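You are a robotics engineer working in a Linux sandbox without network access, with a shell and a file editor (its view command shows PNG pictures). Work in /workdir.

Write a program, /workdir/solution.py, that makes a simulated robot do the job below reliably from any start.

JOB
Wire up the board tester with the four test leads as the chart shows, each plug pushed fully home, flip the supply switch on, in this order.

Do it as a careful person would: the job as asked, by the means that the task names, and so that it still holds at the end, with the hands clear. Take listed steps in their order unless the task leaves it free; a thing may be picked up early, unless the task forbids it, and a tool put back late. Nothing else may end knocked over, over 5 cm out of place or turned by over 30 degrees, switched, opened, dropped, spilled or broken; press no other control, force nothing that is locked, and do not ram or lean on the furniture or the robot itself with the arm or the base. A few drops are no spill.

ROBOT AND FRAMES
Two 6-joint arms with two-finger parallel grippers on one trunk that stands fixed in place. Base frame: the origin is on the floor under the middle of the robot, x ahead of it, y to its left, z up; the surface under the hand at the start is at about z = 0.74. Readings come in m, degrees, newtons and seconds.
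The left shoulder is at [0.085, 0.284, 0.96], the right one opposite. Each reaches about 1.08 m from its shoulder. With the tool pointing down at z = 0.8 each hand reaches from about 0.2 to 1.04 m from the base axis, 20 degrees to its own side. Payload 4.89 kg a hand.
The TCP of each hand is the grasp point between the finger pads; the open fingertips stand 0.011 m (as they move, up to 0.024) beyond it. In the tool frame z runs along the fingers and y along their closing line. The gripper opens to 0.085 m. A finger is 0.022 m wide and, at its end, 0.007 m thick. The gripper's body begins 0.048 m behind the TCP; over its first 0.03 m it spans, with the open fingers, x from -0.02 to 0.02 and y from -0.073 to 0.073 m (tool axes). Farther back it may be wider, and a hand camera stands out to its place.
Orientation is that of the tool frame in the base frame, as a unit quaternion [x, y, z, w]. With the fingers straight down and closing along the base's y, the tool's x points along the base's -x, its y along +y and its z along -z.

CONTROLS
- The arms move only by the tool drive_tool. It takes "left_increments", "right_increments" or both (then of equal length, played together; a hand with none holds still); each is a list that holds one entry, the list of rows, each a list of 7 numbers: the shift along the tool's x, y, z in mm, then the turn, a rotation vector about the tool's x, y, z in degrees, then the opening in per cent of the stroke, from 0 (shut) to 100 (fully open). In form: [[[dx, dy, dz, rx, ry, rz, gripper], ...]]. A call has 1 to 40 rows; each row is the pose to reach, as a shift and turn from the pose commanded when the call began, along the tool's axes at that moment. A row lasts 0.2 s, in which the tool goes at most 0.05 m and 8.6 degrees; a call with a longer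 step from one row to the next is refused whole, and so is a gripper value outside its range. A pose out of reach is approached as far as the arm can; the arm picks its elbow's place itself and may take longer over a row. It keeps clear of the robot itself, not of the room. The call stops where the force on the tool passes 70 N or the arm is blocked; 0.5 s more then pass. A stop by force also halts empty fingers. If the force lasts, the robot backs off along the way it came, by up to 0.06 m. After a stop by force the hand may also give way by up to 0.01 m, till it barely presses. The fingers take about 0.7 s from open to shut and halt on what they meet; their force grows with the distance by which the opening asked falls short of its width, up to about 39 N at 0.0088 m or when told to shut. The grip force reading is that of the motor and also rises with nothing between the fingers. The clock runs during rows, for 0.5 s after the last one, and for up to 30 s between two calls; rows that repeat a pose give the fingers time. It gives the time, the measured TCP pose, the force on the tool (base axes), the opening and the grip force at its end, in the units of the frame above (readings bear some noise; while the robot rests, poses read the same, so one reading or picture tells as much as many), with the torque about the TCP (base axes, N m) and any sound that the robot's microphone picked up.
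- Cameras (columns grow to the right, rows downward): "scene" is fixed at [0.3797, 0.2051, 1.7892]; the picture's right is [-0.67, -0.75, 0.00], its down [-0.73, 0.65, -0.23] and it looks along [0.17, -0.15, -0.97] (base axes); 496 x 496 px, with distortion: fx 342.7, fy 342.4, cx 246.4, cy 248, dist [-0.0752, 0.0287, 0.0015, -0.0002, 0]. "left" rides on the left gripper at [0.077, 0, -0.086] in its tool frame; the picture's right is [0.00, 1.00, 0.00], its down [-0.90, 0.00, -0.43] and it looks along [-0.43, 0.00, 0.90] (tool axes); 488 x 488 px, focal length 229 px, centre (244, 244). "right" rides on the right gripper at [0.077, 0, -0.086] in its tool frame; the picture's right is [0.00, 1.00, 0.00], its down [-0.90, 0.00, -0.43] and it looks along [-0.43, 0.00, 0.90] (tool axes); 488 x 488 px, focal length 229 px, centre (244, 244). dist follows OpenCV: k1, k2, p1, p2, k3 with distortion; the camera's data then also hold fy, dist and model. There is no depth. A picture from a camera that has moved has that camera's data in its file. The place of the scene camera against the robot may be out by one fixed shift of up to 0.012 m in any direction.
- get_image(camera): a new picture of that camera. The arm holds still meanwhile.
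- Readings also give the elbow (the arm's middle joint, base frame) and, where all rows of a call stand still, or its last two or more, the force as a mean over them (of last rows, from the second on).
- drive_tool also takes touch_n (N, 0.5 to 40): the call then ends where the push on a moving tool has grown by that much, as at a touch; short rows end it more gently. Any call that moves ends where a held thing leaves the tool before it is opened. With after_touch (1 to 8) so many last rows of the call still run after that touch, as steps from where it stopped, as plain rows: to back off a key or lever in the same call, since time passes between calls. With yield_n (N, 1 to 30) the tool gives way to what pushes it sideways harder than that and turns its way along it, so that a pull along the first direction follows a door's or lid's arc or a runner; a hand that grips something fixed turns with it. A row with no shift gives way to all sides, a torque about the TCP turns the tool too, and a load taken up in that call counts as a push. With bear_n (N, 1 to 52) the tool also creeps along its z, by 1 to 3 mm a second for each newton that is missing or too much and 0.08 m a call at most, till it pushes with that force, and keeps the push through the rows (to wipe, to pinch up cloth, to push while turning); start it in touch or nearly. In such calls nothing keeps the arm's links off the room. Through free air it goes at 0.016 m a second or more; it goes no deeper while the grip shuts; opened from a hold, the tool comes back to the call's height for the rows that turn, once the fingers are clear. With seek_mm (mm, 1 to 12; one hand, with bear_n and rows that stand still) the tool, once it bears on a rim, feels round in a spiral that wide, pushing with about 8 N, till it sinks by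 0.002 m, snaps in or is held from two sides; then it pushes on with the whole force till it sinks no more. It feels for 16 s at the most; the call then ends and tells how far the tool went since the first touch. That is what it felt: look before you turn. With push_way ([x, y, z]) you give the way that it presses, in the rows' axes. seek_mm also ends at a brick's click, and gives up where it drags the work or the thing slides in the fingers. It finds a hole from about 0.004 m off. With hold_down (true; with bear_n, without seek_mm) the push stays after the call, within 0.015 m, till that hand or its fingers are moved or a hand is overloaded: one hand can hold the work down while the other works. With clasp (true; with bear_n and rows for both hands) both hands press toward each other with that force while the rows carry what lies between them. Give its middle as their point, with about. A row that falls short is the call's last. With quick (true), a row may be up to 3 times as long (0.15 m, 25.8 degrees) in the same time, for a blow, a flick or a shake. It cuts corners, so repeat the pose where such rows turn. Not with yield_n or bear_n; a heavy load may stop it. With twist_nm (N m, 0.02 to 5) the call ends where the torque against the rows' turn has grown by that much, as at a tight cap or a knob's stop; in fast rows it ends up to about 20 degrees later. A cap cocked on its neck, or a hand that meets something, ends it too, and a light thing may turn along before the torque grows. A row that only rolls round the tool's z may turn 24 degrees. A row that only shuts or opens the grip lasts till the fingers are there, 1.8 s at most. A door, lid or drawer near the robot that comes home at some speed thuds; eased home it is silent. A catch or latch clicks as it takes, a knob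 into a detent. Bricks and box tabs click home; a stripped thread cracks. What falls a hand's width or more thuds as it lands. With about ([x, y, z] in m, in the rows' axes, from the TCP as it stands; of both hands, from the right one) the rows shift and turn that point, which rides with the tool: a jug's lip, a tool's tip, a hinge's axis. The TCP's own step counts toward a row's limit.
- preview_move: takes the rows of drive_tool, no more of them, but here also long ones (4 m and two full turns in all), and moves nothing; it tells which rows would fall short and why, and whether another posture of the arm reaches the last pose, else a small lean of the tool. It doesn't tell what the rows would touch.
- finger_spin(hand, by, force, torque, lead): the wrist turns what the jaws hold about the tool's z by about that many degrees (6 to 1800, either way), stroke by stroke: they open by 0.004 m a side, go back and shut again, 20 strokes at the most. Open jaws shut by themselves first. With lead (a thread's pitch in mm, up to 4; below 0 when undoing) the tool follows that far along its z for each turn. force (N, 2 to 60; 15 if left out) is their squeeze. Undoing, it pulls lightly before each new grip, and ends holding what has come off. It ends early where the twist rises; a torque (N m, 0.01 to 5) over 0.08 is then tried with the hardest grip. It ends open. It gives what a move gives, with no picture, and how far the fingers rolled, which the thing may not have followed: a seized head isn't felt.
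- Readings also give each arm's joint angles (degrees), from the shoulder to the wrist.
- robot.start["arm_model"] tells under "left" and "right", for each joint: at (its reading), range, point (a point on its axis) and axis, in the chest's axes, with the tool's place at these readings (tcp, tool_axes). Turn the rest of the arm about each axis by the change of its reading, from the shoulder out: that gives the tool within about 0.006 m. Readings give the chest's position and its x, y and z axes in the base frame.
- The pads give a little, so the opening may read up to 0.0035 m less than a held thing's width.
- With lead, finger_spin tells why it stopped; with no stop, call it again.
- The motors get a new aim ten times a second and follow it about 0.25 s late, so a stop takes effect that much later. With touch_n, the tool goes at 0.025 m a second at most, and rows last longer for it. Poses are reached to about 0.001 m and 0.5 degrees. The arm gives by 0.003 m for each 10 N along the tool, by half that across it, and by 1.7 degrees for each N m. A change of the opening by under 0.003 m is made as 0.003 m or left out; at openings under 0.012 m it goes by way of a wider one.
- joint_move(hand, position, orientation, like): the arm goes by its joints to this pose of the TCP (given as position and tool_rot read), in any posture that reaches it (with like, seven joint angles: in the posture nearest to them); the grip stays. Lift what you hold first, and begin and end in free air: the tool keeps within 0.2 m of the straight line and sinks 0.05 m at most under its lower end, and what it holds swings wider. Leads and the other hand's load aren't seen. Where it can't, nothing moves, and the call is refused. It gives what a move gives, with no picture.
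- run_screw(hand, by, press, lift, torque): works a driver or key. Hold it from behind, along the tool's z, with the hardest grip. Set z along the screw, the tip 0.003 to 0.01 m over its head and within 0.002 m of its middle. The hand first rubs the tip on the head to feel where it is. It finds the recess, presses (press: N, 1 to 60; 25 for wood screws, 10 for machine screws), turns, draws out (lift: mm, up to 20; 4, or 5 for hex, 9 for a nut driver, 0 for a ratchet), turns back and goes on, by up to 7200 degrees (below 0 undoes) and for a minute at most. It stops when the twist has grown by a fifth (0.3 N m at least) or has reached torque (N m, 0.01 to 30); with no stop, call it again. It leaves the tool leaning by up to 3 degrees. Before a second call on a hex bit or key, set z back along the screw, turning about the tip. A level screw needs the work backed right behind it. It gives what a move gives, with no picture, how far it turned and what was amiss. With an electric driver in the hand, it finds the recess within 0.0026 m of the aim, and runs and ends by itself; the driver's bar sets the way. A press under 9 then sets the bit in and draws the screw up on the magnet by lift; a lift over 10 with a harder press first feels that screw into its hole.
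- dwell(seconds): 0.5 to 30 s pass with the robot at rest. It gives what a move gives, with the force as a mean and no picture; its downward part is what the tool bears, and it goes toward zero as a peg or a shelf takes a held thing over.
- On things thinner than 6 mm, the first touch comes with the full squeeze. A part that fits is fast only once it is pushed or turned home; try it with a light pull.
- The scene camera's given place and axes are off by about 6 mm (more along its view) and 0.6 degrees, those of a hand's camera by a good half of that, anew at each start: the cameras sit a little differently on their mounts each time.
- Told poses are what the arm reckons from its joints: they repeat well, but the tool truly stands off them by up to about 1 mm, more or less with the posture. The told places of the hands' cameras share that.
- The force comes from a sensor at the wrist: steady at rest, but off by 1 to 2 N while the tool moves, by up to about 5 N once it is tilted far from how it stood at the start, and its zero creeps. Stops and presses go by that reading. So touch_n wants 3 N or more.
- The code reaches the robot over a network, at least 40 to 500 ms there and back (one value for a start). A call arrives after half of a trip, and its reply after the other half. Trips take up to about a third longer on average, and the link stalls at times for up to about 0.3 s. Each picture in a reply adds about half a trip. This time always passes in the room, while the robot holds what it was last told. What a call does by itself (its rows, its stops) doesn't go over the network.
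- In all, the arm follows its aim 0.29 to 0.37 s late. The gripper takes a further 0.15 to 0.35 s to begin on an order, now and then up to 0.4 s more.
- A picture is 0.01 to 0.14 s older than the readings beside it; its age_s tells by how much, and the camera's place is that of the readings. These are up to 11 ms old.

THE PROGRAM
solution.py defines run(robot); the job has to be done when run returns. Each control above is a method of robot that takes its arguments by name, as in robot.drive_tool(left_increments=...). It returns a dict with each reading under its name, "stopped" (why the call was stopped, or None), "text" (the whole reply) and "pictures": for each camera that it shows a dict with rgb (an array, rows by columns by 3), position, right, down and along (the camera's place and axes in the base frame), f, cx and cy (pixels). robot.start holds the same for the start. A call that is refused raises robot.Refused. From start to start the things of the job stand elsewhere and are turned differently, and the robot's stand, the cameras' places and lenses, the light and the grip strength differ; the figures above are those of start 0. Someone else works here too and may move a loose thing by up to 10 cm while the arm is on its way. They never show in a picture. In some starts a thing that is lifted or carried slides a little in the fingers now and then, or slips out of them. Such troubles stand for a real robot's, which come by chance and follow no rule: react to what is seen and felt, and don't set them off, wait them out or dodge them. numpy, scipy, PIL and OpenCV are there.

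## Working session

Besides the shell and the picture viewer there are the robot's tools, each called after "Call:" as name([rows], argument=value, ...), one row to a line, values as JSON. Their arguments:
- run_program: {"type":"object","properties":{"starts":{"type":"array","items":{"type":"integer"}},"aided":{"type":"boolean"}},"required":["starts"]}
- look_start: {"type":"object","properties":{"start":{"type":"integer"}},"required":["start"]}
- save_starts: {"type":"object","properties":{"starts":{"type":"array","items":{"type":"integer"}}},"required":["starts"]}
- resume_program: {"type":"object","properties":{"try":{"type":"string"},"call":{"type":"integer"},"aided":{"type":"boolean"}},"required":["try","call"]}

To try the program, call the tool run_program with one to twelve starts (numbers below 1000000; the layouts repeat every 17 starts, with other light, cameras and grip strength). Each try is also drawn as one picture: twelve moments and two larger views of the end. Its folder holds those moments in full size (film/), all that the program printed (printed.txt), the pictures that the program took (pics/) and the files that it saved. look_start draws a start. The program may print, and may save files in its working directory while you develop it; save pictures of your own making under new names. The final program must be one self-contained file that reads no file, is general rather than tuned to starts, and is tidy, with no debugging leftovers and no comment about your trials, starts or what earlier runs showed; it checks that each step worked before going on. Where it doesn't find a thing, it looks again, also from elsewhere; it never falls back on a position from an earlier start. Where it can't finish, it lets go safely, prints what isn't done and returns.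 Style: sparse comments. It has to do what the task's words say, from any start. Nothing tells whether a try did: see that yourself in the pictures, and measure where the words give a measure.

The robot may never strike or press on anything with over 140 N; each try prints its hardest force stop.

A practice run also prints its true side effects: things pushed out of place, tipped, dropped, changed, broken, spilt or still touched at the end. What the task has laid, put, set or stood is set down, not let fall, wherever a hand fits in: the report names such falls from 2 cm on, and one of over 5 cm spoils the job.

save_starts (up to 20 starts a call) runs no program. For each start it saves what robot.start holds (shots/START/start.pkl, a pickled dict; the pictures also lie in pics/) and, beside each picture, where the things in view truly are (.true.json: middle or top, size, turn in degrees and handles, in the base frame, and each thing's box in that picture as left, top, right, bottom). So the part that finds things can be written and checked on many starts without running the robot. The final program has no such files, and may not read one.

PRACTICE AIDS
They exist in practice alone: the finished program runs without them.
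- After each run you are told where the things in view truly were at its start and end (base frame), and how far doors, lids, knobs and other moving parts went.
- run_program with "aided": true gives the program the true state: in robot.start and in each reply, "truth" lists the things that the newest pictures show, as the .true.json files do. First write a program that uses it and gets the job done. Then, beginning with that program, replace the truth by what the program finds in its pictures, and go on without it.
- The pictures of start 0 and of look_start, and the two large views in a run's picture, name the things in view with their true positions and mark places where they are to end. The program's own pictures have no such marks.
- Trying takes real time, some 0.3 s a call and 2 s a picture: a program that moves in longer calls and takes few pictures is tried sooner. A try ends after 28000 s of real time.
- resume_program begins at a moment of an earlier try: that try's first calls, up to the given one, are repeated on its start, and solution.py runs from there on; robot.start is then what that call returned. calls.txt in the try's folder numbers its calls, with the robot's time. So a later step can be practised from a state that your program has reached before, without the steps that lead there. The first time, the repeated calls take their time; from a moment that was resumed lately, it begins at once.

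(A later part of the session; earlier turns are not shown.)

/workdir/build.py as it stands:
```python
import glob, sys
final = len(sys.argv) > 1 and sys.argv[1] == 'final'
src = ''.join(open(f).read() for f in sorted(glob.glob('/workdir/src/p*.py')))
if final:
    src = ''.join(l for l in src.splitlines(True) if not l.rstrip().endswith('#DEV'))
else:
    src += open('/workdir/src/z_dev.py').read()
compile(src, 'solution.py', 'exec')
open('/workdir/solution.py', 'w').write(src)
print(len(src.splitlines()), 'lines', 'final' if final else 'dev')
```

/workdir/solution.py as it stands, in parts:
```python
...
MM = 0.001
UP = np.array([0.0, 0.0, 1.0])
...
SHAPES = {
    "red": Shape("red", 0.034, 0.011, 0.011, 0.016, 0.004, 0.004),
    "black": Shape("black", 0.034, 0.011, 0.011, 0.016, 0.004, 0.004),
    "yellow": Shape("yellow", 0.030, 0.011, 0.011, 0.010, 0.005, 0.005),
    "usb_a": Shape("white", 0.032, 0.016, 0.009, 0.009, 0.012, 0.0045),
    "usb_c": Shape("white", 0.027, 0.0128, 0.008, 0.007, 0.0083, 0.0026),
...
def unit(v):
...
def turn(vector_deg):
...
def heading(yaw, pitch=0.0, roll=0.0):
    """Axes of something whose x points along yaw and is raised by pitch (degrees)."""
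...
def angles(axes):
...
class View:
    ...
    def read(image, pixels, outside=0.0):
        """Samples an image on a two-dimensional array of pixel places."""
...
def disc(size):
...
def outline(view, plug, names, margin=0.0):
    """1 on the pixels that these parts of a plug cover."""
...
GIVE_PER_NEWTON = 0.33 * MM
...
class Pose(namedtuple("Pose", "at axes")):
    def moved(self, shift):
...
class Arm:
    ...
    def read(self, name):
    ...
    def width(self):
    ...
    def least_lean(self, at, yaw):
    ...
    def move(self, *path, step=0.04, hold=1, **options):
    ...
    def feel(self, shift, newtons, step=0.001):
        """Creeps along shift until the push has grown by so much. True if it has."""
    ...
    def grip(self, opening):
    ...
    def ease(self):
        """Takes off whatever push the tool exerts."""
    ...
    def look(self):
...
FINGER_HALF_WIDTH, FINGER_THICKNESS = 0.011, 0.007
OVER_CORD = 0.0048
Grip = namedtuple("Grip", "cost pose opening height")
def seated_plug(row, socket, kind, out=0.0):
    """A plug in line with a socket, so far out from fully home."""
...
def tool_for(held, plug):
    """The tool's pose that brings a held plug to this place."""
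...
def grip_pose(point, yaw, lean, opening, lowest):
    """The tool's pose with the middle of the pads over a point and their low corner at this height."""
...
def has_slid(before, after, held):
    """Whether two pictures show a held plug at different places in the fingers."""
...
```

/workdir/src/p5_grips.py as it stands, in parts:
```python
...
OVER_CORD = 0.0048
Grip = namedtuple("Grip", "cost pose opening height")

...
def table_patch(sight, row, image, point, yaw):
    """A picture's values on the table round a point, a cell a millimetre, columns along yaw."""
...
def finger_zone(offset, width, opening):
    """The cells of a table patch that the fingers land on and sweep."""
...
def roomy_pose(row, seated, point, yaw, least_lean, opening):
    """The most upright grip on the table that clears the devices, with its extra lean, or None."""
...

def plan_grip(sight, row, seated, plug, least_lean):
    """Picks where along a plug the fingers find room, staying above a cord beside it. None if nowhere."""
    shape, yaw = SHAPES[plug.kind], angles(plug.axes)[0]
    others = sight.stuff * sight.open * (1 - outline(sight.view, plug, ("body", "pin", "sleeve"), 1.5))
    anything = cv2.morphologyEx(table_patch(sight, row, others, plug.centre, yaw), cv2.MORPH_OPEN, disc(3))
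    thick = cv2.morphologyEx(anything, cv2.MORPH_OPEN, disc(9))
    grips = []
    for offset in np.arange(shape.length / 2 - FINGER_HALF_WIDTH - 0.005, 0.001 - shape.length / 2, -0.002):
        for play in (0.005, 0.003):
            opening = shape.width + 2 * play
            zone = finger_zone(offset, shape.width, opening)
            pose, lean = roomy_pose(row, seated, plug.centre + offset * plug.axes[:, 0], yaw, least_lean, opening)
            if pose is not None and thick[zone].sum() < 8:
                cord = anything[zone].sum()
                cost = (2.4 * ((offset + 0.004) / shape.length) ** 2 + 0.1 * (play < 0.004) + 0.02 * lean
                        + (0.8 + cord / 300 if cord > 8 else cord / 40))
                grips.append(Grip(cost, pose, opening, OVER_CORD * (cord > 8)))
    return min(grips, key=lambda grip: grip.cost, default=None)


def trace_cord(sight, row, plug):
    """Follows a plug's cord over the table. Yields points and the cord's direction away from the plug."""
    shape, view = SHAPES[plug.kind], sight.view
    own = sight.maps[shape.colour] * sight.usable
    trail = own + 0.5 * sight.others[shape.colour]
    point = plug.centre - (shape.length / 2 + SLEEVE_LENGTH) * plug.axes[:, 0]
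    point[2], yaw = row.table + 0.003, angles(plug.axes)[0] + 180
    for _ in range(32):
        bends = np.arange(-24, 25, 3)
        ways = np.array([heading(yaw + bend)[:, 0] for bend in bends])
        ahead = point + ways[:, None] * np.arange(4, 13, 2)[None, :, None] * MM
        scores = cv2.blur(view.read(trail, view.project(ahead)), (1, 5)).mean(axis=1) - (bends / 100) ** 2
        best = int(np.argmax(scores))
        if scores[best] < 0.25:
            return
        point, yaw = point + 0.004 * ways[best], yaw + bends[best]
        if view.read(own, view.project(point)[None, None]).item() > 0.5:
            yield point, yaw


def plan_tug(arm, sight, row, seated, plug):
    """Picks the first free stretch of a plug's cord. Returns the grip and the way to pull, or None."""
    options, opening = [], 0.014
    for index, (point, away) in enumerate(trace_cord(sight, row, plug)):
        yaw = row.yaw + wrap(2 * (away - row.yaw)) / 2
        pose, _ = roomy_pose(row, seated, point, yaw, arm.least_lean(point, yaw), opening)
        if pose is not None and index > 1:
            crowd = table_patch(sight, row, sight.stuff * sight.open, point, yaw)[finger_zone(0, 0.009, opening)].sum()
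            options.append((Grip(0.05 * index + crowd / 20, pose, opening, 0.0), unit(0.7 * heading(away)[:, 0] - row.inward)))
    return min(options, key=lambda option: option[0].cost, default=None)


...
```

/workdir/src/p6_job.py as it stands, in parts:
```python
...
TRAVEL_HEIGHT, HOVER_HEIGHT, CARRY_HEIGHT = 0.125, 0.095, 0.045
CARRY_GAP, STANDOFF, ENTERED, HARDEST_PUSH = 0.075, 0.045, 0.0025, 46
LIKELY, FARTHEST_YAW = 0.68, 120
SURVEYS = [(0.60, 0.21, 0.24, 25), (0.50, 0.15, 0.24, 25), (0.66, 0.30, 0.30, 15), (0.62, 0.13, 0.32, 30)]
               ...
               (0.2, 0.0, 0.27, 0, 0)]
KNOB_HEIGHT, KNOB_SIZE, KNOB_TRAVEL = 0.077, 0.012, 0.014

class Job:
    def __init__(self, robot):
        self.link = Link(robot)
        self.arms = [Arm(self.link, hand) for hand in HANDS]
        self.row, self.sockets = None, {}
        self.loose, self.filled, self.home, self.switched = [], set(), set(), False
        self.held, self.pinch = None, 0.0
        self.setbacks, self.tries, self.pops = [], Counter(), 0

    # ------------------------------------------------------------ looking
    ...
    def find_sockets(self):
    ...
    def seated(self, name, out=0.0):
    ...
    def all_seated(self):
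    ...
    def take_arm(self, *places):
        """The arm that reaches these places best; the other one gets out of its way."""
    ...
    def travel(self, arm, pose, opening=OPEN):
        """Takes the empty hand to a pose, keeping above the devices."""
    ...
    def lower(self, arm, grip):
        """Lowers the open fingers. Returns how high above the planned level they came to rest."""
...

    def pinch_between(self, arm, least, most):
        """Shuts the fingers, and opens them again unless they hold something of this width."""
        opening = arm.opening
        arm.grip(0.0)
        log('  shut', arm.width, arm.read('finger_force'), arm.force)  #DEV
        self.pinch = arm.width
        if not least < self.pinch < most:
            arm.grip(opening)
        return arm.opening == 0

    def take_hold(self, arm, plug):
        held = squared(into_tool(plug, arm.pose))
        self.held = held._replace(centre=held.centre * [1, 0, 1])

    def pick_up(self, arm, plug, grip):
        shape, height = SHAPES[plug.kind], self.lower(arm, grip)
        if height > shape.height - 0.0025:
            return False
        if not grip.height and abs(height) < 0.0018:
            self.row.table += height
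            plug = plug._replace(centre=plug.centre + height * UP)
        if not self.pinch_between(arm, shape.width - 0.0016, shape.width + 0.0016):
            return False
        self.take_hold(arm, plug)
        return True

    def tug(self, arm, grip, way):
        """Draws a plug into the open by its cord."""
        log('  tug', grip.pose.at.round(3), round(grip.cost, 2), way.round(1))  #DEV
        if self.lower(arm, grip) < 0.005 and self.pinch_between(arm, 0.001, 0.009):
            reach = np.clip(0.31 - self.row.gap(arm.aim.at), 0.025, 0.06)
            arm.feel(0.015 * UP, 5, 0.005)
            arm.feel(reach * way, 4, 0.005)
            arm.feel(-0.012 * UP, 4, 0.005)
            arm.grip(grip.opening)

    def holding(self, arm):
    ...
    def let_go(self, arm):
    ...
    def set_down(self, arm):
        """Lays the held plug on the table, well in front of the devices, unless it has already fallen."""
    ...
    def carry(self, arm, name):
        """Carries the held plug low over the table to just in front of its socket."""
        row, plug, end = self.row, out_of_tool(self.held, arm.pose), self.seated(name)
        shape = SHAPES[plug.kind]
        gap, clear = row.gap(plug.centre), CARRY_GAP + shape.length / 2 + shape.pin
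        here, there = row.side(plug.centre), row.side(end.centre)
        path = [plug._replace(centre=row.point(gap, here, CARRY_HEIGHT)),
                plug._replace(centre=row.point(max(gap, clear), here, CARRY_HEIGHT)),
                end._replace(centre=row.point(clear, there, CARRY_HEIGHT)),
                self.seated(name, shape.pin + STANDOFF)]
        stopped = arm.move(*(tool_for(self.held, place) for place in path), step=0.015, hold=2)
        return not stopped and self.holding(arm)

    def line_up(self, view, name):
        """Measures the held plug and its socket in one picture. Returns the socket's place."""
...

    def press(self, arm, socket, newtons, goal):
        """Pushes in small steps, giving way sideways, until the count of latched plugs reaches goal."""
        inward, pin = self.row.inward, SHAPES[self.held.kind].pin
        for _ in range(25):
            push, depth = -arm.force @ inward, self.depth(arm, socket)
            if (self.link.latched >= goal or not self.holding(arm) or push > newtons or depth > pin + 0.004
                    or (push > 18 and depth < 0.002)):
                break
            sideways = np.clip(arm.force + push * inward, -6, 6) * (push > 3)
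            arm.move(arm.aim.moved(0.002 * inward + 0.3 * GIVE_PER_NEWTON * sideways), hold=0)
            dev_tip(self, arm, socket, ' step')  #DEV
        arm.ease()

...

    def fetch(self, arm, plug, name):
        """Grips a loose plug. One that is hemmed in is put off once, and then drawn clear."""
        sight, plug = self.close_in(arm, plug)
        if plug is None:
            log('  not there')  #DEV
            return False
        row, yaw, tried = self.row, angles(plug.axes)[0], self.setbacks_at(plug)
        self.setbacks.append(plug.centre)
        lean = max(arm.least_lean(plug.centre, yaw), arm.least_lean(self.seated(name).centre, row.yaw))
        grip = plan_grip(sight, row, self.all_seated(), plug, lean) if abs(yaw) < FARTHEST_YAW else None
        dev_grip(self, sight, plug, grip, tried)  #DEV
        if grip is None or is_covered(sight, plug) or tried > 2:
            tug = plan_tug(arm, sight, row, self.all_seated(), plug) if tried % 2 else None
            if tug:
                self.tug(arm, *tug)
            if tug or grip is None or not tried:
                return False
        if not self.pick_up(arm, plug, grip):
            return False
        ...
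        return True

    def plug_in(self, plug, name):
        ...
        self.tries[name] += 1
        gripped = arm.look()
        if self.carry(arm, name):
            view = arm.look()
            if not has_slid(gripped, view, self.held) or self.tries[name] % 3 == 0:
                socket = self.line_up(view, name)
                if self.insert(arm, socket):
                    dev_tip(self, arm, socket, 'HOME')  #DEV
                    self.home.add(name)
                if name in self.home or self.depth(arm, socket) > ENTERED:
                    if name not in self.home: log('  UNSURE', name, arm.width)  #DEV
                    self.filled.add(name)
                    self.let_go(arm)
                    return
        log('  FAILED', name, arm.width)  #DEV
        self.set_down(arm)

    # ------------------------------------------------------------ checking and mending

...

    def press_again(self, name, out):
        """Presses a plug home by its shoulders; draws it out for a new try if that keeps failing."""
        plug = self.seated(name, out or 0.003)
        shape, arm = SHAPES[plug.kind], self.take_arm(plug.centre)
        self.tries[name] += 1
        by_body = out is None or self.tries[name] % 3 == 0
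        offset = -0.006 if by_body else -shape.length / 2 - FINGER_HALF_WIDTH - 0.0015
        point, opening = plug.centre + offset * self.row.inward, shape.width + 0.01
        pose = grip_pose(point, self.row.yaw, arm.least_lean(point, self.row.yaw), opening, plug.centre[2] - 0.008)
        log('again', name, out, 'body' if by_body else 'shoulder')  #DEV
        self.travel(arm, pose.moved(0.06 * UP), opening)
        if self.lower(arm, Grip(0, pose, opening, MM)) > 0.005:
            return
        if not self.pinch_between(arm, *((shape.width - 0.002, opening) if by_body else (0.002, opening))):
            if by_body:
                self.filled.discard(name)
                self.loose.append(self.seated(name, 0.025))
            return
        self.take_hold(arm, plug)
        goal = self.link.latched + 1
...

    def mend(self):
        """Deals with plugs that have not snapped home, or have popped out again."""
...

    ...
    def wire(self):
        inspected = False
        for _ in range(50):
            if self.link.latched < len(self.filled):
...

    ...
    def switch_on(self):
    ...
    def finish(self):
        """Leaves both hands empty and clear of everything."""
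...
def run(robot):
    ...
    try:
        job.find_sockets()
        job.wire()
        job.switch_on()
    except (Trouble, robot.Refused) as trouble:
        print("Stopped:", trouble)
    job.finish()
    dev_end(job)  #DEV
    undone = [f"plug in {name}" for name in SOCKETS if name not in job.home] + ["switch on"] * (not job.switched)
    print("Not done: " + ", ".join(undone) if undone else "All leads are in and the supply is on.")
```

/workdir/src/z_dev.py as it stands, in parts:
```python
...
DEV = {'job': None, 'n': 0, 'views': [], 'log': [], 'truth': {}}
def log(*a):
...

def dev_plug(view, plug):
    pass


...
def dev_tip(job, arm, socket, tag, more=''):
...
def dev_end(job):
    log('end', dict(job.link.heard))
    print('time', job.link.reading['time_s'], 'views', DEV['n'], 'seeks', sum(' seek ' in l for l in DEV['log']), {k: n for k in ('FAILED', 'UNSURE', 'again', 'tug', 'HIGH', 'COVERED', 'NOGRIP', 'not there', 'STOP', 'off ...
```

View /workdir/v/a.png

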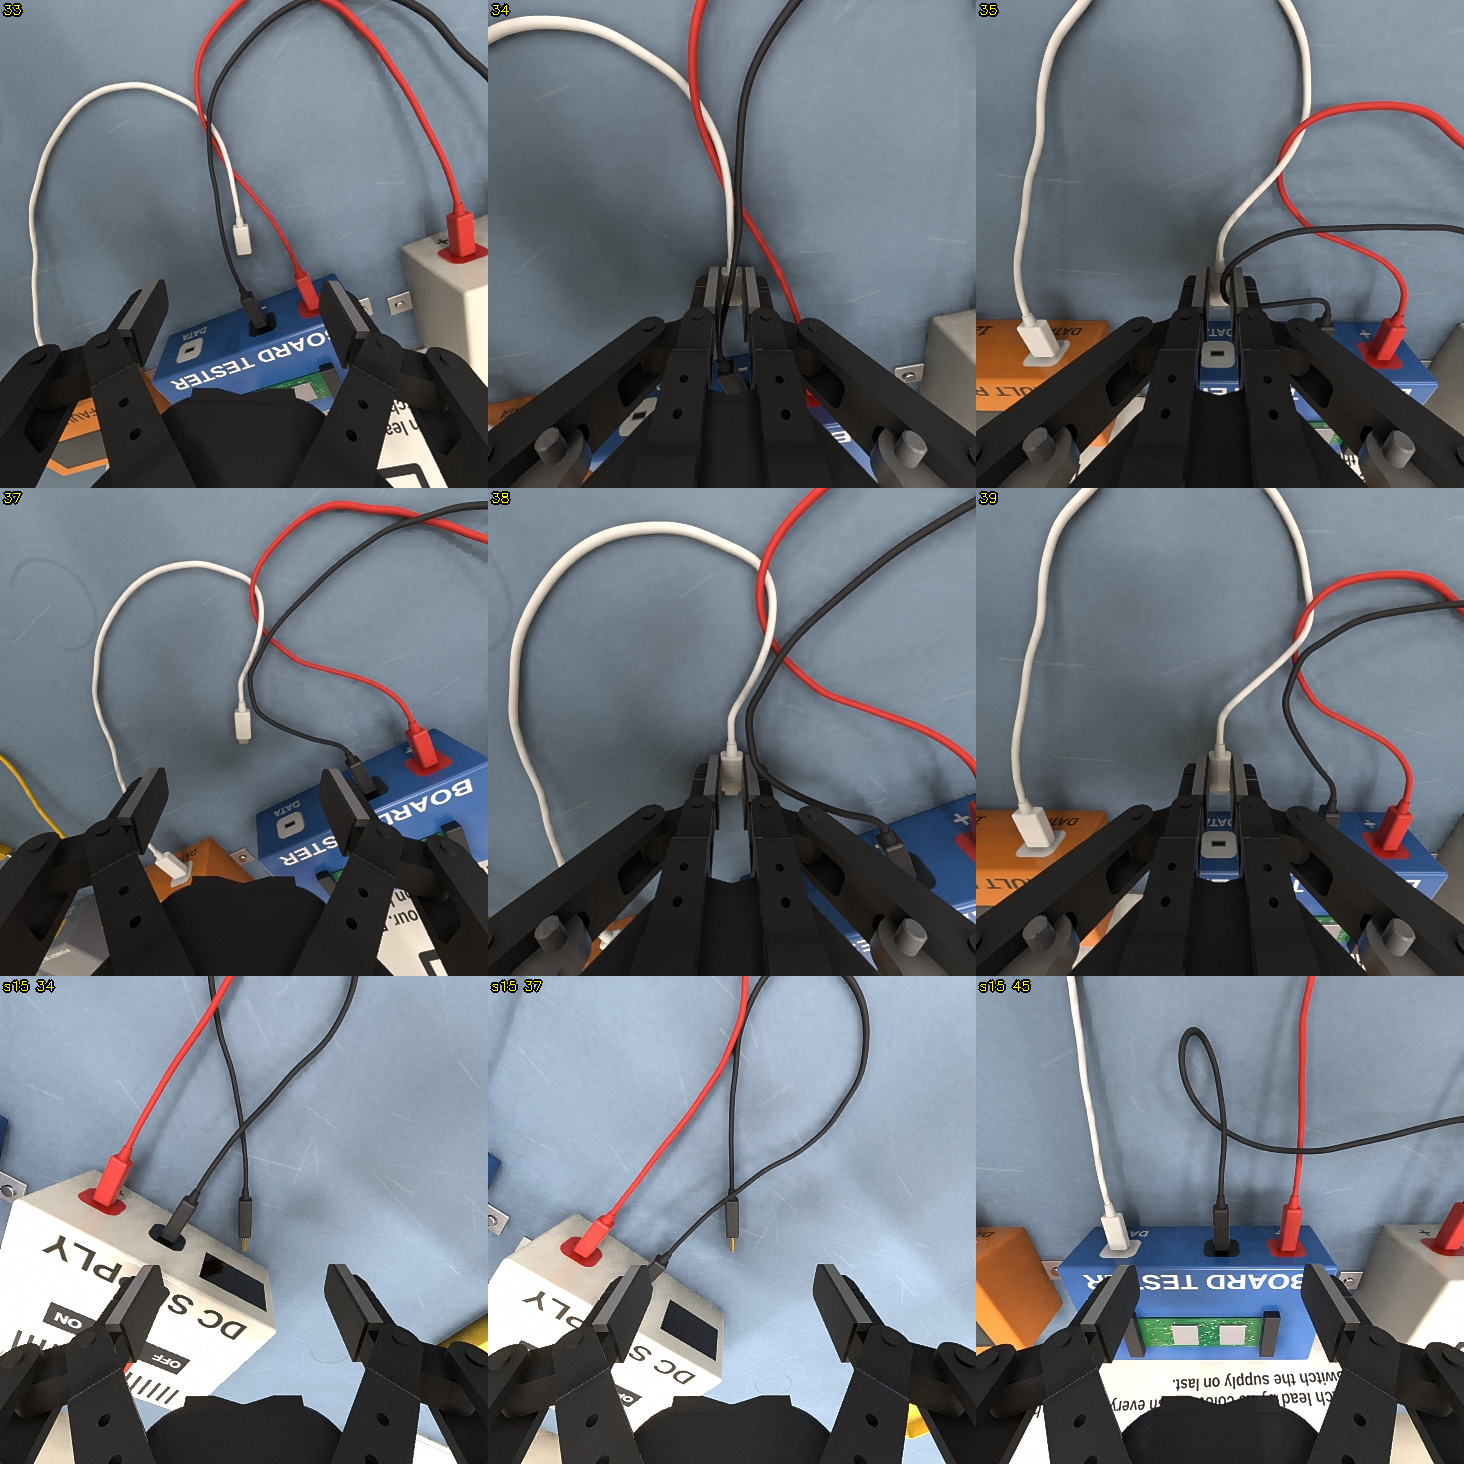

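```bash
cd /workdir; cp -r src /tmp/src_007; python3 - <<'E'
import re
p='src/p6_job.py'; s=open(p).read()

s=s.replace('''CARRY_GAP, STANDOFF, ENTERED, HARDEST_PUSH = 0.075, 0.045, 0.0025, 46
''','''CARRY_GAP, STANDOFF, LATCH_TRAVEL, HARDEST_PUSH = 0.075, 0.045, 0.004, 46
''')
s=s.replace('''KNOB_HEIGHT, KNOB_SIZE''','''# Where the pin is tried, to the left of and above the hole's middle (mm); first on the plate beside it.
PROBES = [(0, 5.5), (0, 0), (0, 1.3), (0, -1.3), (1.2, 0.6), (-1.2, -0.6), (-1.2, 0.6), (1.2, -0.6),
          (0, 2.6), (0, -2.6), (0, 3.9), (0, -3.9)]
KNOB_HEIGHT, KNOB_SIZE''')

s=s.replace('''        if not self.pinch_between(arm, shape.width - 0.0016, shape.width + 0.0016):
            return False
        self.take_hold(arm, plug)
''','''        widths = shape.width - 0.0016, shape.width + 0.0011
        if not self.pinch_between(arm, *widths):
            if self.pinch < shape.width or height > 0.003:
                return False
            # Too wide: a cord got in between, so grip above it.
            arm.move(arm.aim.moved((OVER_CORD - height) * UP))
            if not self.pinch_between(arm, *widths):
                return False
        self.take_hold(arm, plug)
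''')

s=s.replace('''        stopped = arm.move(*(tool_for(self.held, place) for place in path), step=0.015, hold=2)
        return not stopped and self.holding(arm)
''','''        snagged = arm.move(*(tool_for(self.held, place) for place in path), step=0.015, hold=2,
                           touch_n=min(3 + 4 * self.tries[name], 19))
        if snagged: log('  SNAG', snagged[:100], arm.pose.at)  #DEV
        return not snagged and self.holding(arm)
''')

a=s.index('    def press(self, arm, socket'); b=s.index('    def fetch(self')
s=s[:a]+'''    def press(self, arm, hole, newtons, goal):
        """Pushes straight on in small steps until the count of latched plugs reaches goal, or the plug slips."""
        inward, pin, entry = self.row.inward, SHAPES[self.held.kind].pin, arm.pose
        for _ in range(25):
            push, drift = -arm.force @ inward, arm.pose.at - entry.at
            drift -= drift @ inward * inward
            slipped = self.depth(arm, hole) > pin + 0.002 or np.linalg.norm(drift) > 0.003
            if self.link.latched >= goal or push > newtons or slipped or not self.holding(arm):
                break
            sideways = np.clip(arm.force + push * inward, -6, 6) * (push > 3)
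            sag = Rot.from_matrix(entry.axes @ arm.pose.axes.T).as_rotvec(degrees=True)
            arm.move(Pose(arm.aim.at + 0.002 * inward + 0.3 * GIVE_PER_NEWTON * sideways - 0.4 * drift,
                          turn(0.5 * sag) @ arm.aim.axes), hold=0)
            dev_tip(self, arm, hole, ' step')  #DEV
        arm.ease()

    def probe(self, arm, aim):
        """Brings the pin up to a point of the socket's face, and on until it is held up."""
        row, kind = self.row, self.held.kind
        pin = SHAPES[kind].pin
        back = arm.aim.moved(-max(self.depth(arm, aim) + 0.003, 0) * row.inward)
        front = tool_for(self.held, seated_plug(row, aim, kind, pin + 0.004))
        if arm.move(back, front, step=0.004, touch_n=5):
            arm.move(arm.aim.moved(-0.003 * row.inward))
        if self.holding(arm):
            arm.feel((pin + 0.006) * row.inward, 6)
        dev_tip(self, arm, aim, 'probe')  #DEV

    def find_hole(self, arm, socket, goal):
        """Tries the pin until it goes deeper than on the plate. Returns the hole's place, or None."""
        for index, (left, up) in enumerate(PROBES):
            aim, entered = socket + (left * self.row.left + up * UP) * MM, 0.12 * SHAPES[self.held.kind].pin
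            if index > 1: log('  RING', index)  #DEV
            self.probe(arm, aim)
            if index and self.depth(arm, aim) < entered:
                self.press(arm, aim, 9, goal)
            depth = self.depth(arm, aim)
            if self.link.latched >= goal or (index and depth > entered):
                return aim
            if not self.holding(arm):
                break
            self.held = self.held._replace(centre=self.held.centre - depth * self.held.axes[:, 0])
        return None

    def take_by_sleeve(self, arm, hole):
        """Slides the fingers back behind a plug's body, where it cannot slip through them."""
        row, shape = self.row, SHAPES[self.held.kind]
        plug = seated_plug(row, hole, self.held.kind, LATCH_TRAVEL)
        point = plug.centre - (shape.length / 2 + 0.003 + FINGER_HALF_WIDTH) * row.inward
        lean = arm.least_lean(point, row.yaw)
        lowest = plug.centre[2] - 0.003 - 2 * FINGER_HALF_WIDTH * np.sin(np.radians(lean))
        arm.grip(shape.width + 0.005)
        arm.move(grip_pose(point, row.yaw, lean, arm.opening, lowest), step=0.005, hold=2)
        log('  SLEEVE lean', lean)  #DEV
        self.pinch_between(arm, 0.001, shape.width + 0.002)
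        self.take_hold(arm, plug)
        dev_look(arm)  #DEV

    def drive_home(self, arm, name, hole, goal):
        """Presses a plug that is in its hole until it snaps home."""
        self.press(arm, hole, HARDEST_PUSH if not TEST_SLEEVE else 5, goal)
        if self.link.latched < goal and self.holding(arm):
            self.take_by_sleeve(arm, hole)
            self.press(arm, hole, HARDEST_PUSH, goal)
            if TEST_SLEEVE: log('  on to the limit'); self.press(arm, hole, HARDEST_PUSH, goal + 1); dev_look(arm)  #DEV
        if self.link.latched >= goal:
            dev_tip(self, arm, hole, 'HOME')  #DEV
            self.home.add(name)

    def insert(self, arm, name, socket):
        """Puts the held plug into its socket. False if it is out again, or never got in."""
        goal = self.link.latched + 1
        hole = self.find_hole(arm, socket, goal)
        if hole is None:
            return False
        self.drive_home(arm, name, hole, goal)
        if name in self.home or not self.holding(arm):
            return True
        log('  UNSURE', name, arm.width)  #DEV
        return arm.feel(-(SHAPES[self.held.kind].pin + 0.008) * self.row.inward, 25)

'''+s[b:]

a=s.index('            if not has_slid(gripped'); b=s.index("        log('  FAILED'")
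s=s[:a]+'''            in_place = not has_slid(gripped, view, self.held) or self.tries[name] % 3 == 0
            if in_place and self.insert(arm, name, self.line_up(view, name)):
                self.filled.add(name)
                self.let_go(arm)
                return
'''+s[b:]

a=s.index('    def press_again(self'); b=s.index('    def mend(self')
s=s[:a]+'''    def press_again(self, name, out):
        """Takes hold of a plug in its socket and presses it home, or notes that it has fallen out."""
        row, plug = self.row, self.seated(name, out or LATCH_TRAVEL)
        shape, arm = SHAPES[plug.kind], self.take_arm(plug.centre)
        point, opening = plug.centre - 0.006 * row.inward, shape.width + 0.014
        pose = grip_pose(point, row.yaw, arm.least_lean(point, row.yaw), opening, plug.centre[2] - 0.008)
        log('AGAIN', name, out)  #DEV
        self.travel(arm, pose.moved(0.06 * UP), opening)
        if self.lower(arm, Grip(0, pose, opening, MM)) > 0.005:
            return
        if self.pinch_between(arm, shape.width - 0.002, opening):
            self.take_hold(arm, plug)
            self.drive_home(arm, name, self.sockets[name], self.link.latched + 1)
            self.let_go(arm)
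        else:
            self.filled.discard(name)
            self.loose.append(self.seated(name, 0.025))

'''+s[b:]

s=s.replace('''    try:
        job.find_sockets()
        job.wire()
        job.switch_on()
    except (Trouble, robot.Refused) as trouble:
        print("Stopped:", trouble)
    job.finish()
''','''    for steps in ((job.find_sockets, job.wire, job.switch_on), (job.finish,)):
        try:
            for step in steps:
                step()
        except (Trouble, robot.Refused) as trouble:
            print("Stopped:", trouble)
''')
open(p,'w').write(s)

p='src/z_dev.py'; s=open(p).read()
s=s.replace("DEV = {","TEST_SLEEVE = True\nDEV = {")
s=s.replace("def dev_plug(view, plug):\n    pass\n","def dev_look(arm):\n    log('  view', arm.look().n)\n")
s=s.replace("""'seeks', sum(' seek ' in l for l in DEV['log']), {k: n for k in ('FAILED', 'UNSURE', 'again',""","""{k: n for k in ('RING', 'SLEEVE', 'SNAG', 'FAILED', 'UNSURE', 'AGAIN',""")
open(p,'w').write(s)
E
python3 build.py; python3 -m pyflakes solution.py 2>&1 | head
```

```text
1532 lines dev
python3.13: No module named pyflakes
```

Call:
run_program(starts=[1,4], aided=true)

```text
start 1: the program ran to its end; ended at 1160 s after 857 calls; force stops 0; side effects: none; picture: runs/008_start1/film.png
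truly, at the start (base frame, m): black test lead middle [0.649, 0.363, 0.742]; black test plug middle [0.782, 0.395, 0.745], turned -98.0 degrees; black test plug middle [0.768, 0.296, 0.745], turned -98.0 degrees; red test lead middle [0.686, 0.054, 0.744]; red test plug middle [0.771, 0.162, 0.745], turned -58.0 degrees; red test plug middle [0.821, 0.076, 0.745], turned -57.0 degrees; white test lead middle [0.62, -0.062, 0.744]; white test plug middle [0.744, -0.056, 0.744], turned -122.0 degrees; white test plug middle [0.722, -0.156, 0.744], turned -103.0 degrees; yellow test lead middle [0.694, -0.167, 0.742]; yellow test plug middle [0.823, -0.132, 0.745], turned -97.0 degrees; yellow test plug middle [0.812, -0.232, 0.745], turned -99.0 degrees; supply switch middle [0.936, 0.297, 0.817], slid to 0.0 (shut 0.0, open 0.014)
truly, at the end (base frame, m): black test lead middle [0.649, 0.363, 0.742]; black test plug middle [0.782, 0.395, 0.745], turned -98.0 degrees; black test plug middle [0.768, 0.296, 0.745], turned -98.0 degrees; red test lead middle [0.732, 0.157, 0.752]; red test plug middle [0.853, 0.232, 0.774], turned -90.0 degrees; red test plug middle [0.853, 0.115, 0.774], turned -90.0 degrees; white test lead middle [0.653, -0.007, 0.743]; white test plug middle [0.785, 0.085, 0.745], turned -99.0 degrees; white test plug middle [0.696, -0.201, 0.745], turned -159.0 degrees; yellow test lead middle [0.717, -0.237, 0.743]; yellow test plug middle [0.845, -0.213, 0.766], turned -92.0 degrees; yellow test plug middle [0.824, -0.323, 0.745], turned -112.0 degrees; supply switch middle [0.936, 0.297, 0.817], slid to 0.0 (shut 0.0, open 0.014)
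truly, parts that move: supply switch slides from 0 (shut) to 14 (open) mm: 0 at the start, 0 to 0 on the way, 0 at the end
Stopped: a plug would not go in
time 1159.9 views 164 {'SLEEVE': 47, 'AGAIN': 44, 'HIGH': 1, 'not there': 1, 'off aim': 4}
Not done: plug in supply -, plug in tester -, plug in tester data, plug in reader data, plug in reader 12 V, plug in block 12 V, switch on

start 4: the program ran to its end; ended at 1449 s after 906 calls; force stops 0; side effects: none; picture: runs/008_start4/film.png
truly, at the start (base frame, m): black test lead middle [0.574, 0.374, 0.742]; black test plug middle [0.71, 0.378, 0.745], turned -110.0 degrees; black test plug middle [0.676, 0.284, 0.745], turned -110.0 degrees; red test lead middle [0.661, 0.215, 0.742]; red test plug middle [0.796, 0.191, 0.745], turned -122.0 degrees; red test plug middle [0.743, 0.106, 0.745], turned -122.0 degrees; white test lead middle [0.609, -0.067, 0.742]; white test plug middle [0.739, -0.039, 0.744], turned -99.0 degrees; white test plug middle [0.722, -0.137, 0.744], turned -99.0 degrees; yellow test lead middle [0.588, -0.257, 0.742]; yellow test plug middle [0.72, -0.232, 0.745], turned -101.0 degrees; yellow test plug middle [0.701, -0.33, 0.745], turned -101.0 degrees; supply switch middle [0.886, 0.297, 0.817], slid to 0.0 (shut 0.0, open 0.014); reject tray middle [0.756, 0.65, 0.751], turned -90.0 degrees
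truly, at the end (base frame, m): black test lead middle [0.634, 0.317, 0.749]; black test plug middle [0.803, 0.28, 0.774], turned -89.0 degrees; black test plug middle [0.678, 0.281, 0.745], turned -85.0 degrees; red test lead middle [0.65, 0.194, 0.749]; red test plug middle [0.802, 0.231, 0.774], turned -89.0 degrees; red test plug middle [0.743, 0.107, 0.745], turned -108.0 degrees; white test lead middle [0.644, -0.046, 0.745]; white test plug middle [0.797, -0.008, 0.77], turned -90.0 degrees; white test plug middle [0.722, -0.137, 0.744], turned -99.0 degrees; yellow test lead middle [0.588, -0.257, 0.742]; yellow test plug middle [0.72, -0.232, 0.745], turned -101.0 degrees; yellow test plug middle [0.701, -0.33, 0.745], turned -101.0 degrees; supply switch middle [0.886, 0.297, 0.817], slid to 0.0 (shut 0.0, open 0.014)
truly, parts that move: supply switch slides from 0 (shut) to 14 (open) mm: 0 at the start, 0 to 0 on the way, 0 at the end
Stopped: a plug would not go in
time 1449.0 views 170 {'SLEEVE': 50, 'FAILED': 1, 'UNSURE': 1, 'AGAIN': 46, 'off aim': 1}
Not done: plug in tester +, plug in tester -, plug in tester data, plug in reader data, plug in reader 12 V, plug in block 12 V, switch on
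```

```bash
cd /workdir; sed -n 4,140p runs/008_start1/log.txt | grep -v 'down\|off centre\|socket seen\|slid' | cut -c1-110
```

```text
  28.8 plug supply + left red [0.768 0.16  0.745] 32 q 1.0
  31.1   view 13 plug [767.9 160.  745. ] 32 q 1.0 cost 0.00 in tool [-5.  -0.  18.4] lean 0 open 21   tried 0
  39.6   shut 0.0108 38.9 [-0.1  0.5  0.1]
  54.0   probe    [-0.1 -0.1 -0.2] [ 0.2  0.1 -0.1] [-0.9  0.4  0.6] 0.0108 
  58.8   probe    [5.3 0.2 0. ] [ 0.2 -0.1 -0.1] [ 1.8  0.2 -0.6] 0.0108 
  59.6    step    [5.3 0.2 0.1] [ 0.2 -0.3 -0.1] [-4.8  0.7  1.6] 0.0108 
  60.5    step    [ 7.2  0.2 -0. ] [ 0.2 -0.4 -0.1] [-5.9  0.3  1. ] 0.0108 
  64.9   SLEEVE lean 0
  66.2   shut 0.0108 38.5 [-0.2  0.6  0. ]
  66.2   view 16
  67.1    step    [12.2  0.9 -0.3] [ 0.5 -0.3  0.3] [-6.   2.3  1.6] 0.0108 
  68.0    step    [13.9  0.4 -0.3] [-0.1 -0.2 -0.1] [-6.6  0.8  1.5] 0.0108 
  68.8    step    [14.8  0.5 -0.8] [ 0.1 -0.2  0. ] [-11.9   0.9   1.4] 0.0108 
  69.7    step    [15.4  0.2 -0.8] [-0.1 -0.3 -0.1] [-15.9  -0.9   1.9] 0.0108 
  70.6    step    [16.1  0.3 -0.8] [ 0.2 -0.3  0.2] [-20.3  -0.4   3.1] 0.0108 
  71.4    step    [16.7  0.4 -1. ] [ 0.2 -0.7  0.5] [-24.8   0.7   3.4] 0.0108 
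  72.3    step    [17.3  0.3 -0.7] [ 0.1 -0.2  0.2] [-24.9   0.    1.7] 0.0108 
  73.1     heard: snap
  73.1    step    [21.8  0.4  0.2] [0.1 0.1 0.2] [-19.   -0.7  -0.2] 0.0108 
  74.4   on to the limit
  74.4   view 17
  74.4   HOME     [21.8  0.3  0.3] [0.1 0.1 0.1] [ 0.2  0.1 -0.4] 0.0108 
  75.7 plug tester + left red [0.819 0.073 0.745] 33 q 0.94
  79.5   view 18 plug [818.8  73.8 745. ] 35 q 1.0 cost 0.00 in tool [-5.  -0.  19.4] lean 0 open 21   tried 0
  88.1   shut 0.0108 38.9 [-0.4  0.3  0.2]
 103.3   probe    [ 0.8  0.  -0.4] [-0.1 -0.2  0.1] [-1.2  0.2 -0.7] 0.0108 
 108.4   probe    [ 6.9  0.1 -1.1] [-0.1 -0.3  0.1] [ 3.8 -0.3 -1. ] 0.0108 
 110.5     off aim left [-2.   0.3 -0.7] [ 0.8  0.1 -1.9]
 110.5    step    [ 6.9  0.2 -1. ] [-0.1 -0.3  0.1] [ 0.8  0.1 -1.9] 0.0108 
 111.3    step    [ 8.9 -0.  -0.9] [-0.1 -0.1 -0. ] [-3.8  0.9 -0.2] 0.0108 
 112.2    step    [ 9.7  0.  -0.9] [ 0.  -0.4  0.1] [-7.9  1.4 -1.3] 0.0108 
 117.0   SLEEVE lean 0
 118.2   shut 0.0068 38.3 [ 0.3 -0.4  0.1]
 118.2   view 21
 119.2    step    [12.1 -0.2  0.1] [ 0.  -0.1  0.1] [-4.6  0.6  1.1] 0.0068 
 120.1    step    [12.7 -0.3 -0.7] [ 0.  -0.5  0.1] [-10.8   0.7   1.9] 0.0068 
 120.9    step    [13.7 -0.3 -1.1] [ 0.  -0.3 -0.2] [-14.8   1.3   0.8] 0.0068 
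 121.8    step    [15.4 -0.4 -1.2] [ 0.  -0.2 -0. ] [-14.5   1.1   1.5] 0.0068 
 122.6     heard: snap
 122.6    step    [18.  -0.2 -0.9] [-0.1 -0.1 -0.1] [-13.   -1.1  -0.3] 0.0068 
 123.7   on to the limit
 124.5    step    [17.9 -0.2 -1. ] [ 0.  -0.3 -0.3] [-9.1  0.5  1.1] 0.0068 
 125.4    step    [18.  -0.3 -1.2] [-0.1 -0.6 -0.5] [-16.    0.4   3.6] 0.0068 
 126.2    step    [17.9 -0.3 -1.5] [-0.1 -0.7 -0. ] [-20.6   1.5   4.6] 0.0068 
 127.1    step    [17.9  0.1 -1.2] [ 0.4 -0.5 -0.3] [-26.    0.7   3.2] 0.0068 
 128.0    step    [18.  -0.3 -1.5] [ 0.  -0.7 -0.3] [-34.1   2.5   5.3] 0.0068 
 129.2   view 22
 129.2   HOME     [18.  -0.1 -1.3] [ 0.1 -0.7 -0.5] [-5.3 -0.1  1.3] 0.0068 
 138.7     off aim left [-1.3 -0.8 -1.9] [ 0.4 -0.5  0.3]
 138.7 plug tester data right usb_c [ 0.745 -0.014  0.744] -46 q 1.0
 143.1   not there
 143.1 plug tester data right usb_c [0.785 0.085 0.743] -12 q 1.0
 146.4   view 24 plug [785.2  85.  743.5] -10 q 1.0 cost 0.95 in tool [-2.7  0.  22.7] lean 8 open 23 HIGH  tr
 151.9 plug block 12 V right yellow [ 0.811 -0.233  0.745] -9 q 0.81
 156.6   view 25 plug [ 810.6 -231.5  744.9] -9 q 0.96 cost 0.00 in tool [-3.  -0.  19.5] lean 0 open 21   tri
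 165.5   shut 0.0112 38.0 [-0.2 -0.4 -0.5]
 183.0   probe    [ 0.7  0.7 -0.3] [ 0.  -0.2  0. ] [-0.4 -0.5 -0.4] 0.0108 
 187.3   probe    [ 2.3 -0.2 -1.3] [ 0.  -0.2  0. ] [ 0.1 -1.  -2.1] 0.0108 
 188.2    step    [ 1.9 -0.2 -1.3] [-0.1 -0.7 -0.1] [-5.8 -2.3 -1.4] 0.0108 
 192.8   SLEEVE lean 0
 194.2   shut 0.0 31.1 [-0.1 -0.2 -0.8]
 195.5   view 28
 195.5   on to the limit
 195.5   view 29
 200.1   seated? block 12 V 30 -4.6 0.14
 200.1 AGAIN block 12 V None
 208.4   shut 0.0 31.7 [-0.5 -0.5 -0.2]
 209.7 plug reader 12 V right yellow [ 0.822 -0.131  0.745] -7 q 1.0
 213.8   view 31 plug [ 821.8 -131.5  744.9] -8 q 0.98 cost 0.00 in tool [-3.   0.  18.5] lean 0 open 21   tri
 223.0   shut 0.0108 39.1 [-0.4 -0.4 -0.6]
 239.8   probe    [ 0.7  0.8 -0.4] [0.1 0.  0. ] [-1.  -0.5 -0.8] 0.0108 
 244.0   probe    [ 2.1  0.2 -0.3] [0.  0.1 0. ] [ 0.1 -0.4 -1. ] 0.0108 
 244.9    step    [ 2.4  0.3 -0.3] [ 0.  -0.2 -0.1] [-7.  -2.1  0.4] 0.0108 
 249.7   SLEEVE lean 0
 251.1   shut 0.0 31.9 [-0.2  0.  -0.6]
 252.4   view 34
 252.4   on to the limit
 252.4   view 35
 256.4   seated? reader 12 V 36 8.3 0.9
 256.4 AGAIN reader 12 V 0.00832235176679649
 264.8   shut 0.0112 39.1 [-0.3 -1.5 -0.4]
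 265.6    step    [1.9 0.2 0. ] [-0.3 -0.3 -0. ] [-6.2 -2.4  1.4] 0.0112 
 270.2   SLEEVE lean 0
 271.5   shut 0.0 31.3 [-0.1 -0.9 -0.9]
 272.8   view 37
 272.8   on to the limit
 272.8   view 38
 277.3   seated? reader 12 V 39 8.9 0.88
 277.3 AGAIN reader 12 V 0.00885963120933402
 285.7   shut 0.0112 38.6 [-0.1 -2.4 -0.2]
 286.6    step    [1.2 0.1 0. ] [-0.1 -0.3 -0.1] [-6.8 -2.7  1.6] 0.0112 
 291.1   SLEEVE lean 0
 292.6   shut 0.0 31.4 [-0.2 -0.5 -0.3]
 293.9   view 40
 293.9   on to the limit
 293.9   view 41
 298.5   seated? reader 12 V 42 9.3 0.89
 298.5 AGAIN reader 12 V 0.009344649354857829
 306.7   shut 0.0112 38.8 [-0.2 -2.8 -0.1]
 307.5    step    [0.8 0.3 0. ] [-0.2 -0.3  0.1] [-7.3 -3.4  1.8] 0.0112 
 312.3   SLEEVE lean 0
 313.6   shut 0.0 31.0 [-0.1 -0.2 -0.5]
 314.8   view 43
 314.8   on to the limit
 314.8   view 44
 318.8   seated? reader 12 V 45 9.6 0.87
 318.8 AGAIN reader 12 V 0.009621057860296163
 327.2   shut 0.0112 39.0 [-0.1 -3.  -0.3]
 328.1    step    [0.5 0.1 0. ] [-0.3 -0.3 -0. ] [-7.3 -3.6  2. ] 0.0112 
 332.3   SLEEVE lean 0
 333.8   shut 0.0 31.8 [ 0.1  0.3 -1.1]
 335.0   view 46
 335.0   on to the limit
 335.0   view 47
 339.6   seated? reader 12 V 48 10.0 0.93
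```

```bash
cd /workdir; python3 - <<'E'
p='src/p5_grips.py'; s=open(p).read()
s=s.replace('''Grip = namedtuple("Grip", "cost pose opening height")''','''Grip = namedtuple("Grip", "cost pose opening height widths")''')
a=s.index('def plan_grip'); b=s.index('def trace_cord')
s=s[:a]+'''def plan_grip(sight, row, seated, plug, least_lean, by_sleeve):
    """Picks where along a plug the fingers find room, staying above a cord beside it. None if nowhere."""
    shape, yaw = SHAPES[plug.kind], angles(plug.axes)[0]
    others = sight.stuff * sight.open * (1 - outline(sight.view, plug, ("body", "pin", "sleeve"), 1.5))
    anything = cv2.morphologyEx(table_patch(sight, row, others, plug.centre, yaw), cv2.MORPH_OPEN, disc(3))
    thick = cv2.morphologyEx(anything, cv2.MORPH_OPEN, disc(9))
    if by_sleeve:
        offsets, widths = [-shape.length / 2 - FINGER_HALF_WIDTH - 0.0015], (0.004, shape.width - 0.0025)
    else:
        offsets = np.arange(shape.length / 2 - FINGER_HALF_WIDTH - 0.005, 0.001 - shape.length / 2, -0.002)
        widths = shape.width - 0.0016, shape.width + 0.0011
    grips = []
    for offset in offsets:
        for play in (0.005, 0.003):
            opening = shape.width + 2 * play
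            zone = finger_zone(offset, shape.width, opening)
            pose, lean = roomy_pose(row, seated, plug.centre + offset * plug.axes[:, 0], yaw, least_lean, opening)
            if pose is not None and thick[zone].sum() < 8:
                cord = anything[zone].sum()
                cost = (2.4 * ((offset + 0.004) / shape.length) ** 2 + 0.1 * (play < 0.004) + 0.02 * lean
                        + (0.8 + cord / 300 if cord > 8 else cord / 40))
                grips.append(Grip(cost, pose, opening, OVER_CORD * (cord > 8 and not by_sleeve), widths))
    return min(grips, key=lambda grip: grip.cost, default=None)


'''+s[b:]
s=s.replace('''            options.append((Grip(0.05 * index + crowd / 20, pose, opening, 0.0), unit(0.7 * heading(away)[:, 0] - row.inward)))
''','''            grip = Grip(0.05 * index + crowd / 20, pose, opening, 0.0, (0.001, 0.009))
            options.append((grip, unit(0.7 * heading(away)[:, 0] - row.inward)))
''')
open(p,'w').write(s)

p='src/p6_job.py'; s=open(p).read()
s=s.replace("CARRY_GAP, STANDOFF, LATCH_TRAVEL, HARDEST_PUSH = 0.075, 0.045, 0.004, 46","CARRY_GAP, STANDOFF, HARDEST_PUSH = 0.075, 0.045, 46")
s=s.replace("        self.setbacks, self.tries, self.pops = [], Counter(), 0\n","        self.setbacks, self.tries, self.stiff, self.pops = [], Counter(), set(), 0\n")

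a=s.index('    def pinch_between'); b=s.index('    def take_hold')
s=s[:a]+'''    def pinch_with(self, arm, grip):
        """Shuts the fingers, and opens them again unless they hold something of the expected width."""
        arm.grip(0.0)
        log('  shut', arm.width, arm.read('finger_force'), arm.force)  #DEV
        self.pinch = arm.width
        if not grip.widths[0] < self.pinch < grip.widths[1]:
            arm.grip(grip.opening)
        return arm.opening == 0

'''+s[b:]
s=s.replace('''        widths = shape.width - 0.0016, shape.width + 0.0011
        if not self.pinch_between(arm, *widths):
            if self.pinch < shape.width or height > 0.003:
                return False''','''        if not self.pinch_with(arm, grip):
            if self.pinch < shape.width + 0.001 or height > 0.003:
                return False''')
s=s.replace("            if not self.pinch_between(arm, *widths):","            if not self.pinch_with(arm, grip):")
s=s.replace("self.pinch_between(arm, 0.001, 0.009)","self.pinch_with(arm, grip)")

a=s.index('    def take_by_sleeve'); b=s.index('    def fetch(self')
s=s[:a]+'''    def drive_home(self, arm, name, hole, goal, pull):
        """Presses a plug home and lets go. One that neither snaps in nor withstands a pull is set down again."""
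        self.press(arm, hole, HARDEST_PUSH if not TEST_SLEEVE or name in self.stiff else 5, goal)
        self.filled.add(name)
        if self.link.latched >= goal:
            if TEST_SLEEVE: log('  on to the limit'); self.press(arm, hole - 0.002 * self.row.inward * 0, HARDEST_PUSH, goal + 1)  #DEV
            dev_tip(self, arm, hole, 'HOME')  #DEV
            self.home.add(name)
        elif self.holding(arm):
            log('  UNSURE', name, arm.width)  #DEV
            self.stiff.add(name)
            if not arm.feel(-(SHAPES[self.held.kind].pin + 0.008) * self.row.inward, pull, 0.0007):
                self.filled.discard(name)
                self.set_down(arm)
                return
        self.let_go(arm)

'''+s[b:]

s=s.replace('''        lean = max(arm.least_lean(plug.centre, yaw), arm.least_lean(self.seated(name).centre, row.yaw))
        grip = plan_grip(sight, row, self.all_seated(), plug, lean) if abs(yaw) < FARTHEST_YAW else None
''','''        # Held by its sleeve, a plug that is hard to push in cannot slip through the fingers.
        by_sleeve = name in self.stiff and self.tries[name] % 3 > 0
        end = self.seated(name, 2 * FINGER_HALF_WIDTH * by_sleeve)
        lean = max(arm.least_lean(plug.centre, yaw), arm.least_lean(end.centre, row.yaw))
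        grip = plan_grip(sight, row, self.all_seated(), plug, lean, by_sleeve) if abs(yaw) < FARTHEST_YAW else None
''')

a=s.index("        gripped = arm.look()"); b=s.index("    # ------------------------------------------------------------ checking")
s=s[:a]+'''        gripped, goal, hole = arm.look(), self.link.latched + 1, None
        if self.carry(arm, name):
            view = arm.look()
            if not has_slid(gripped, view, self.held) or self.tries[name] % 3 == 0:
                goal = self.link.latched + 1
                hole = self.find_hole(arm, self.line_up(view, name), goal)
        if hole is None:
            log('  FAILED', name, arm.width)  #DEV
            self.set_down(arm)
        else:
            self.drive_home(arm, name, hole, goal, 25)

'''+s[b:]
s=s.replace('''        gripped, goal, hole = arm.look(), self.link.latched + 1, None
        if self.carry(arm, name):
            view = arm.look()
            if not has_slid(gripped, view, self.held) or self.tries[name] % 3 == 0:
                goal = self.link.latched + 1
                hole = self.find_hole(arm, self.line_up(view, name), goal)
        if hole is None:
            log('  FAILED', name, arm.width)  #DEV
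            self.set_down(arm)
        else:
            self.drive_home(arm, name, hole, goal, 25)
''','''        gripped = arm.look()
        if self.carry(arm, name):
            view, goal = arm.look(), self.link.latched + 1
            if not has_slid(gripped, view, self.held) or self.tries[name] % 3 == 0:
                hole = self.find_hole(arm, self.line_up(view, name), goal)
                if hole is not None:
                    self.drive_home(arm, name, hole, goal, 25)
                    return
        log('  FAILED', name, arm.width)  #DEV
        self.set_down(arm)
''')

a=s.index('    def press_again(self'); b=s.index('    def mend(self')
s=s[:a]+'''    def press_again(self, name, out):
        """Takes hold of a plug in its socket and presses it home, or notes that it has fallen out."""
        row, plug, opening = self.row, self.seated(name, out or 0.003), 0.034
        arm, point = self.take_arm(plug.centre), plug.centre - 0.005 * row.inward
        pose = grip_pose(point, row.yaw, arm.least_lean(point, row.yaw), opening, plug.centre[2] - 0.012)
        grip = Grip(0, pose, opening, MM, (0.006, 0.022))
        log('AGAIN', name, out)  #DEV
        self.travel(arm, pose.moved(0.06 * UP), opening)
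        if self.lower(arm, grip) > 0.008:
            return
        if self.pinch_with(arm, grip):
            self.take_hold(arm, plug)
            self.drive_home(arm, name, self.sockets[name], self.link.latched + 1, 3.5)
        else:
            self.filled.discard(name)
            self.loose.append(self.seated(name, 0.025))

'''+s[b:]
s=s.replace("for _ in range(50):","for _ in range(50 if not TEST_SLEEVE else 12):")
open(p,'w').write(s)
E
python3 build.py; grep -n "pinch_between\|LATCH_TRAVEL" solution.py
```

```text
1518 lines dev
```

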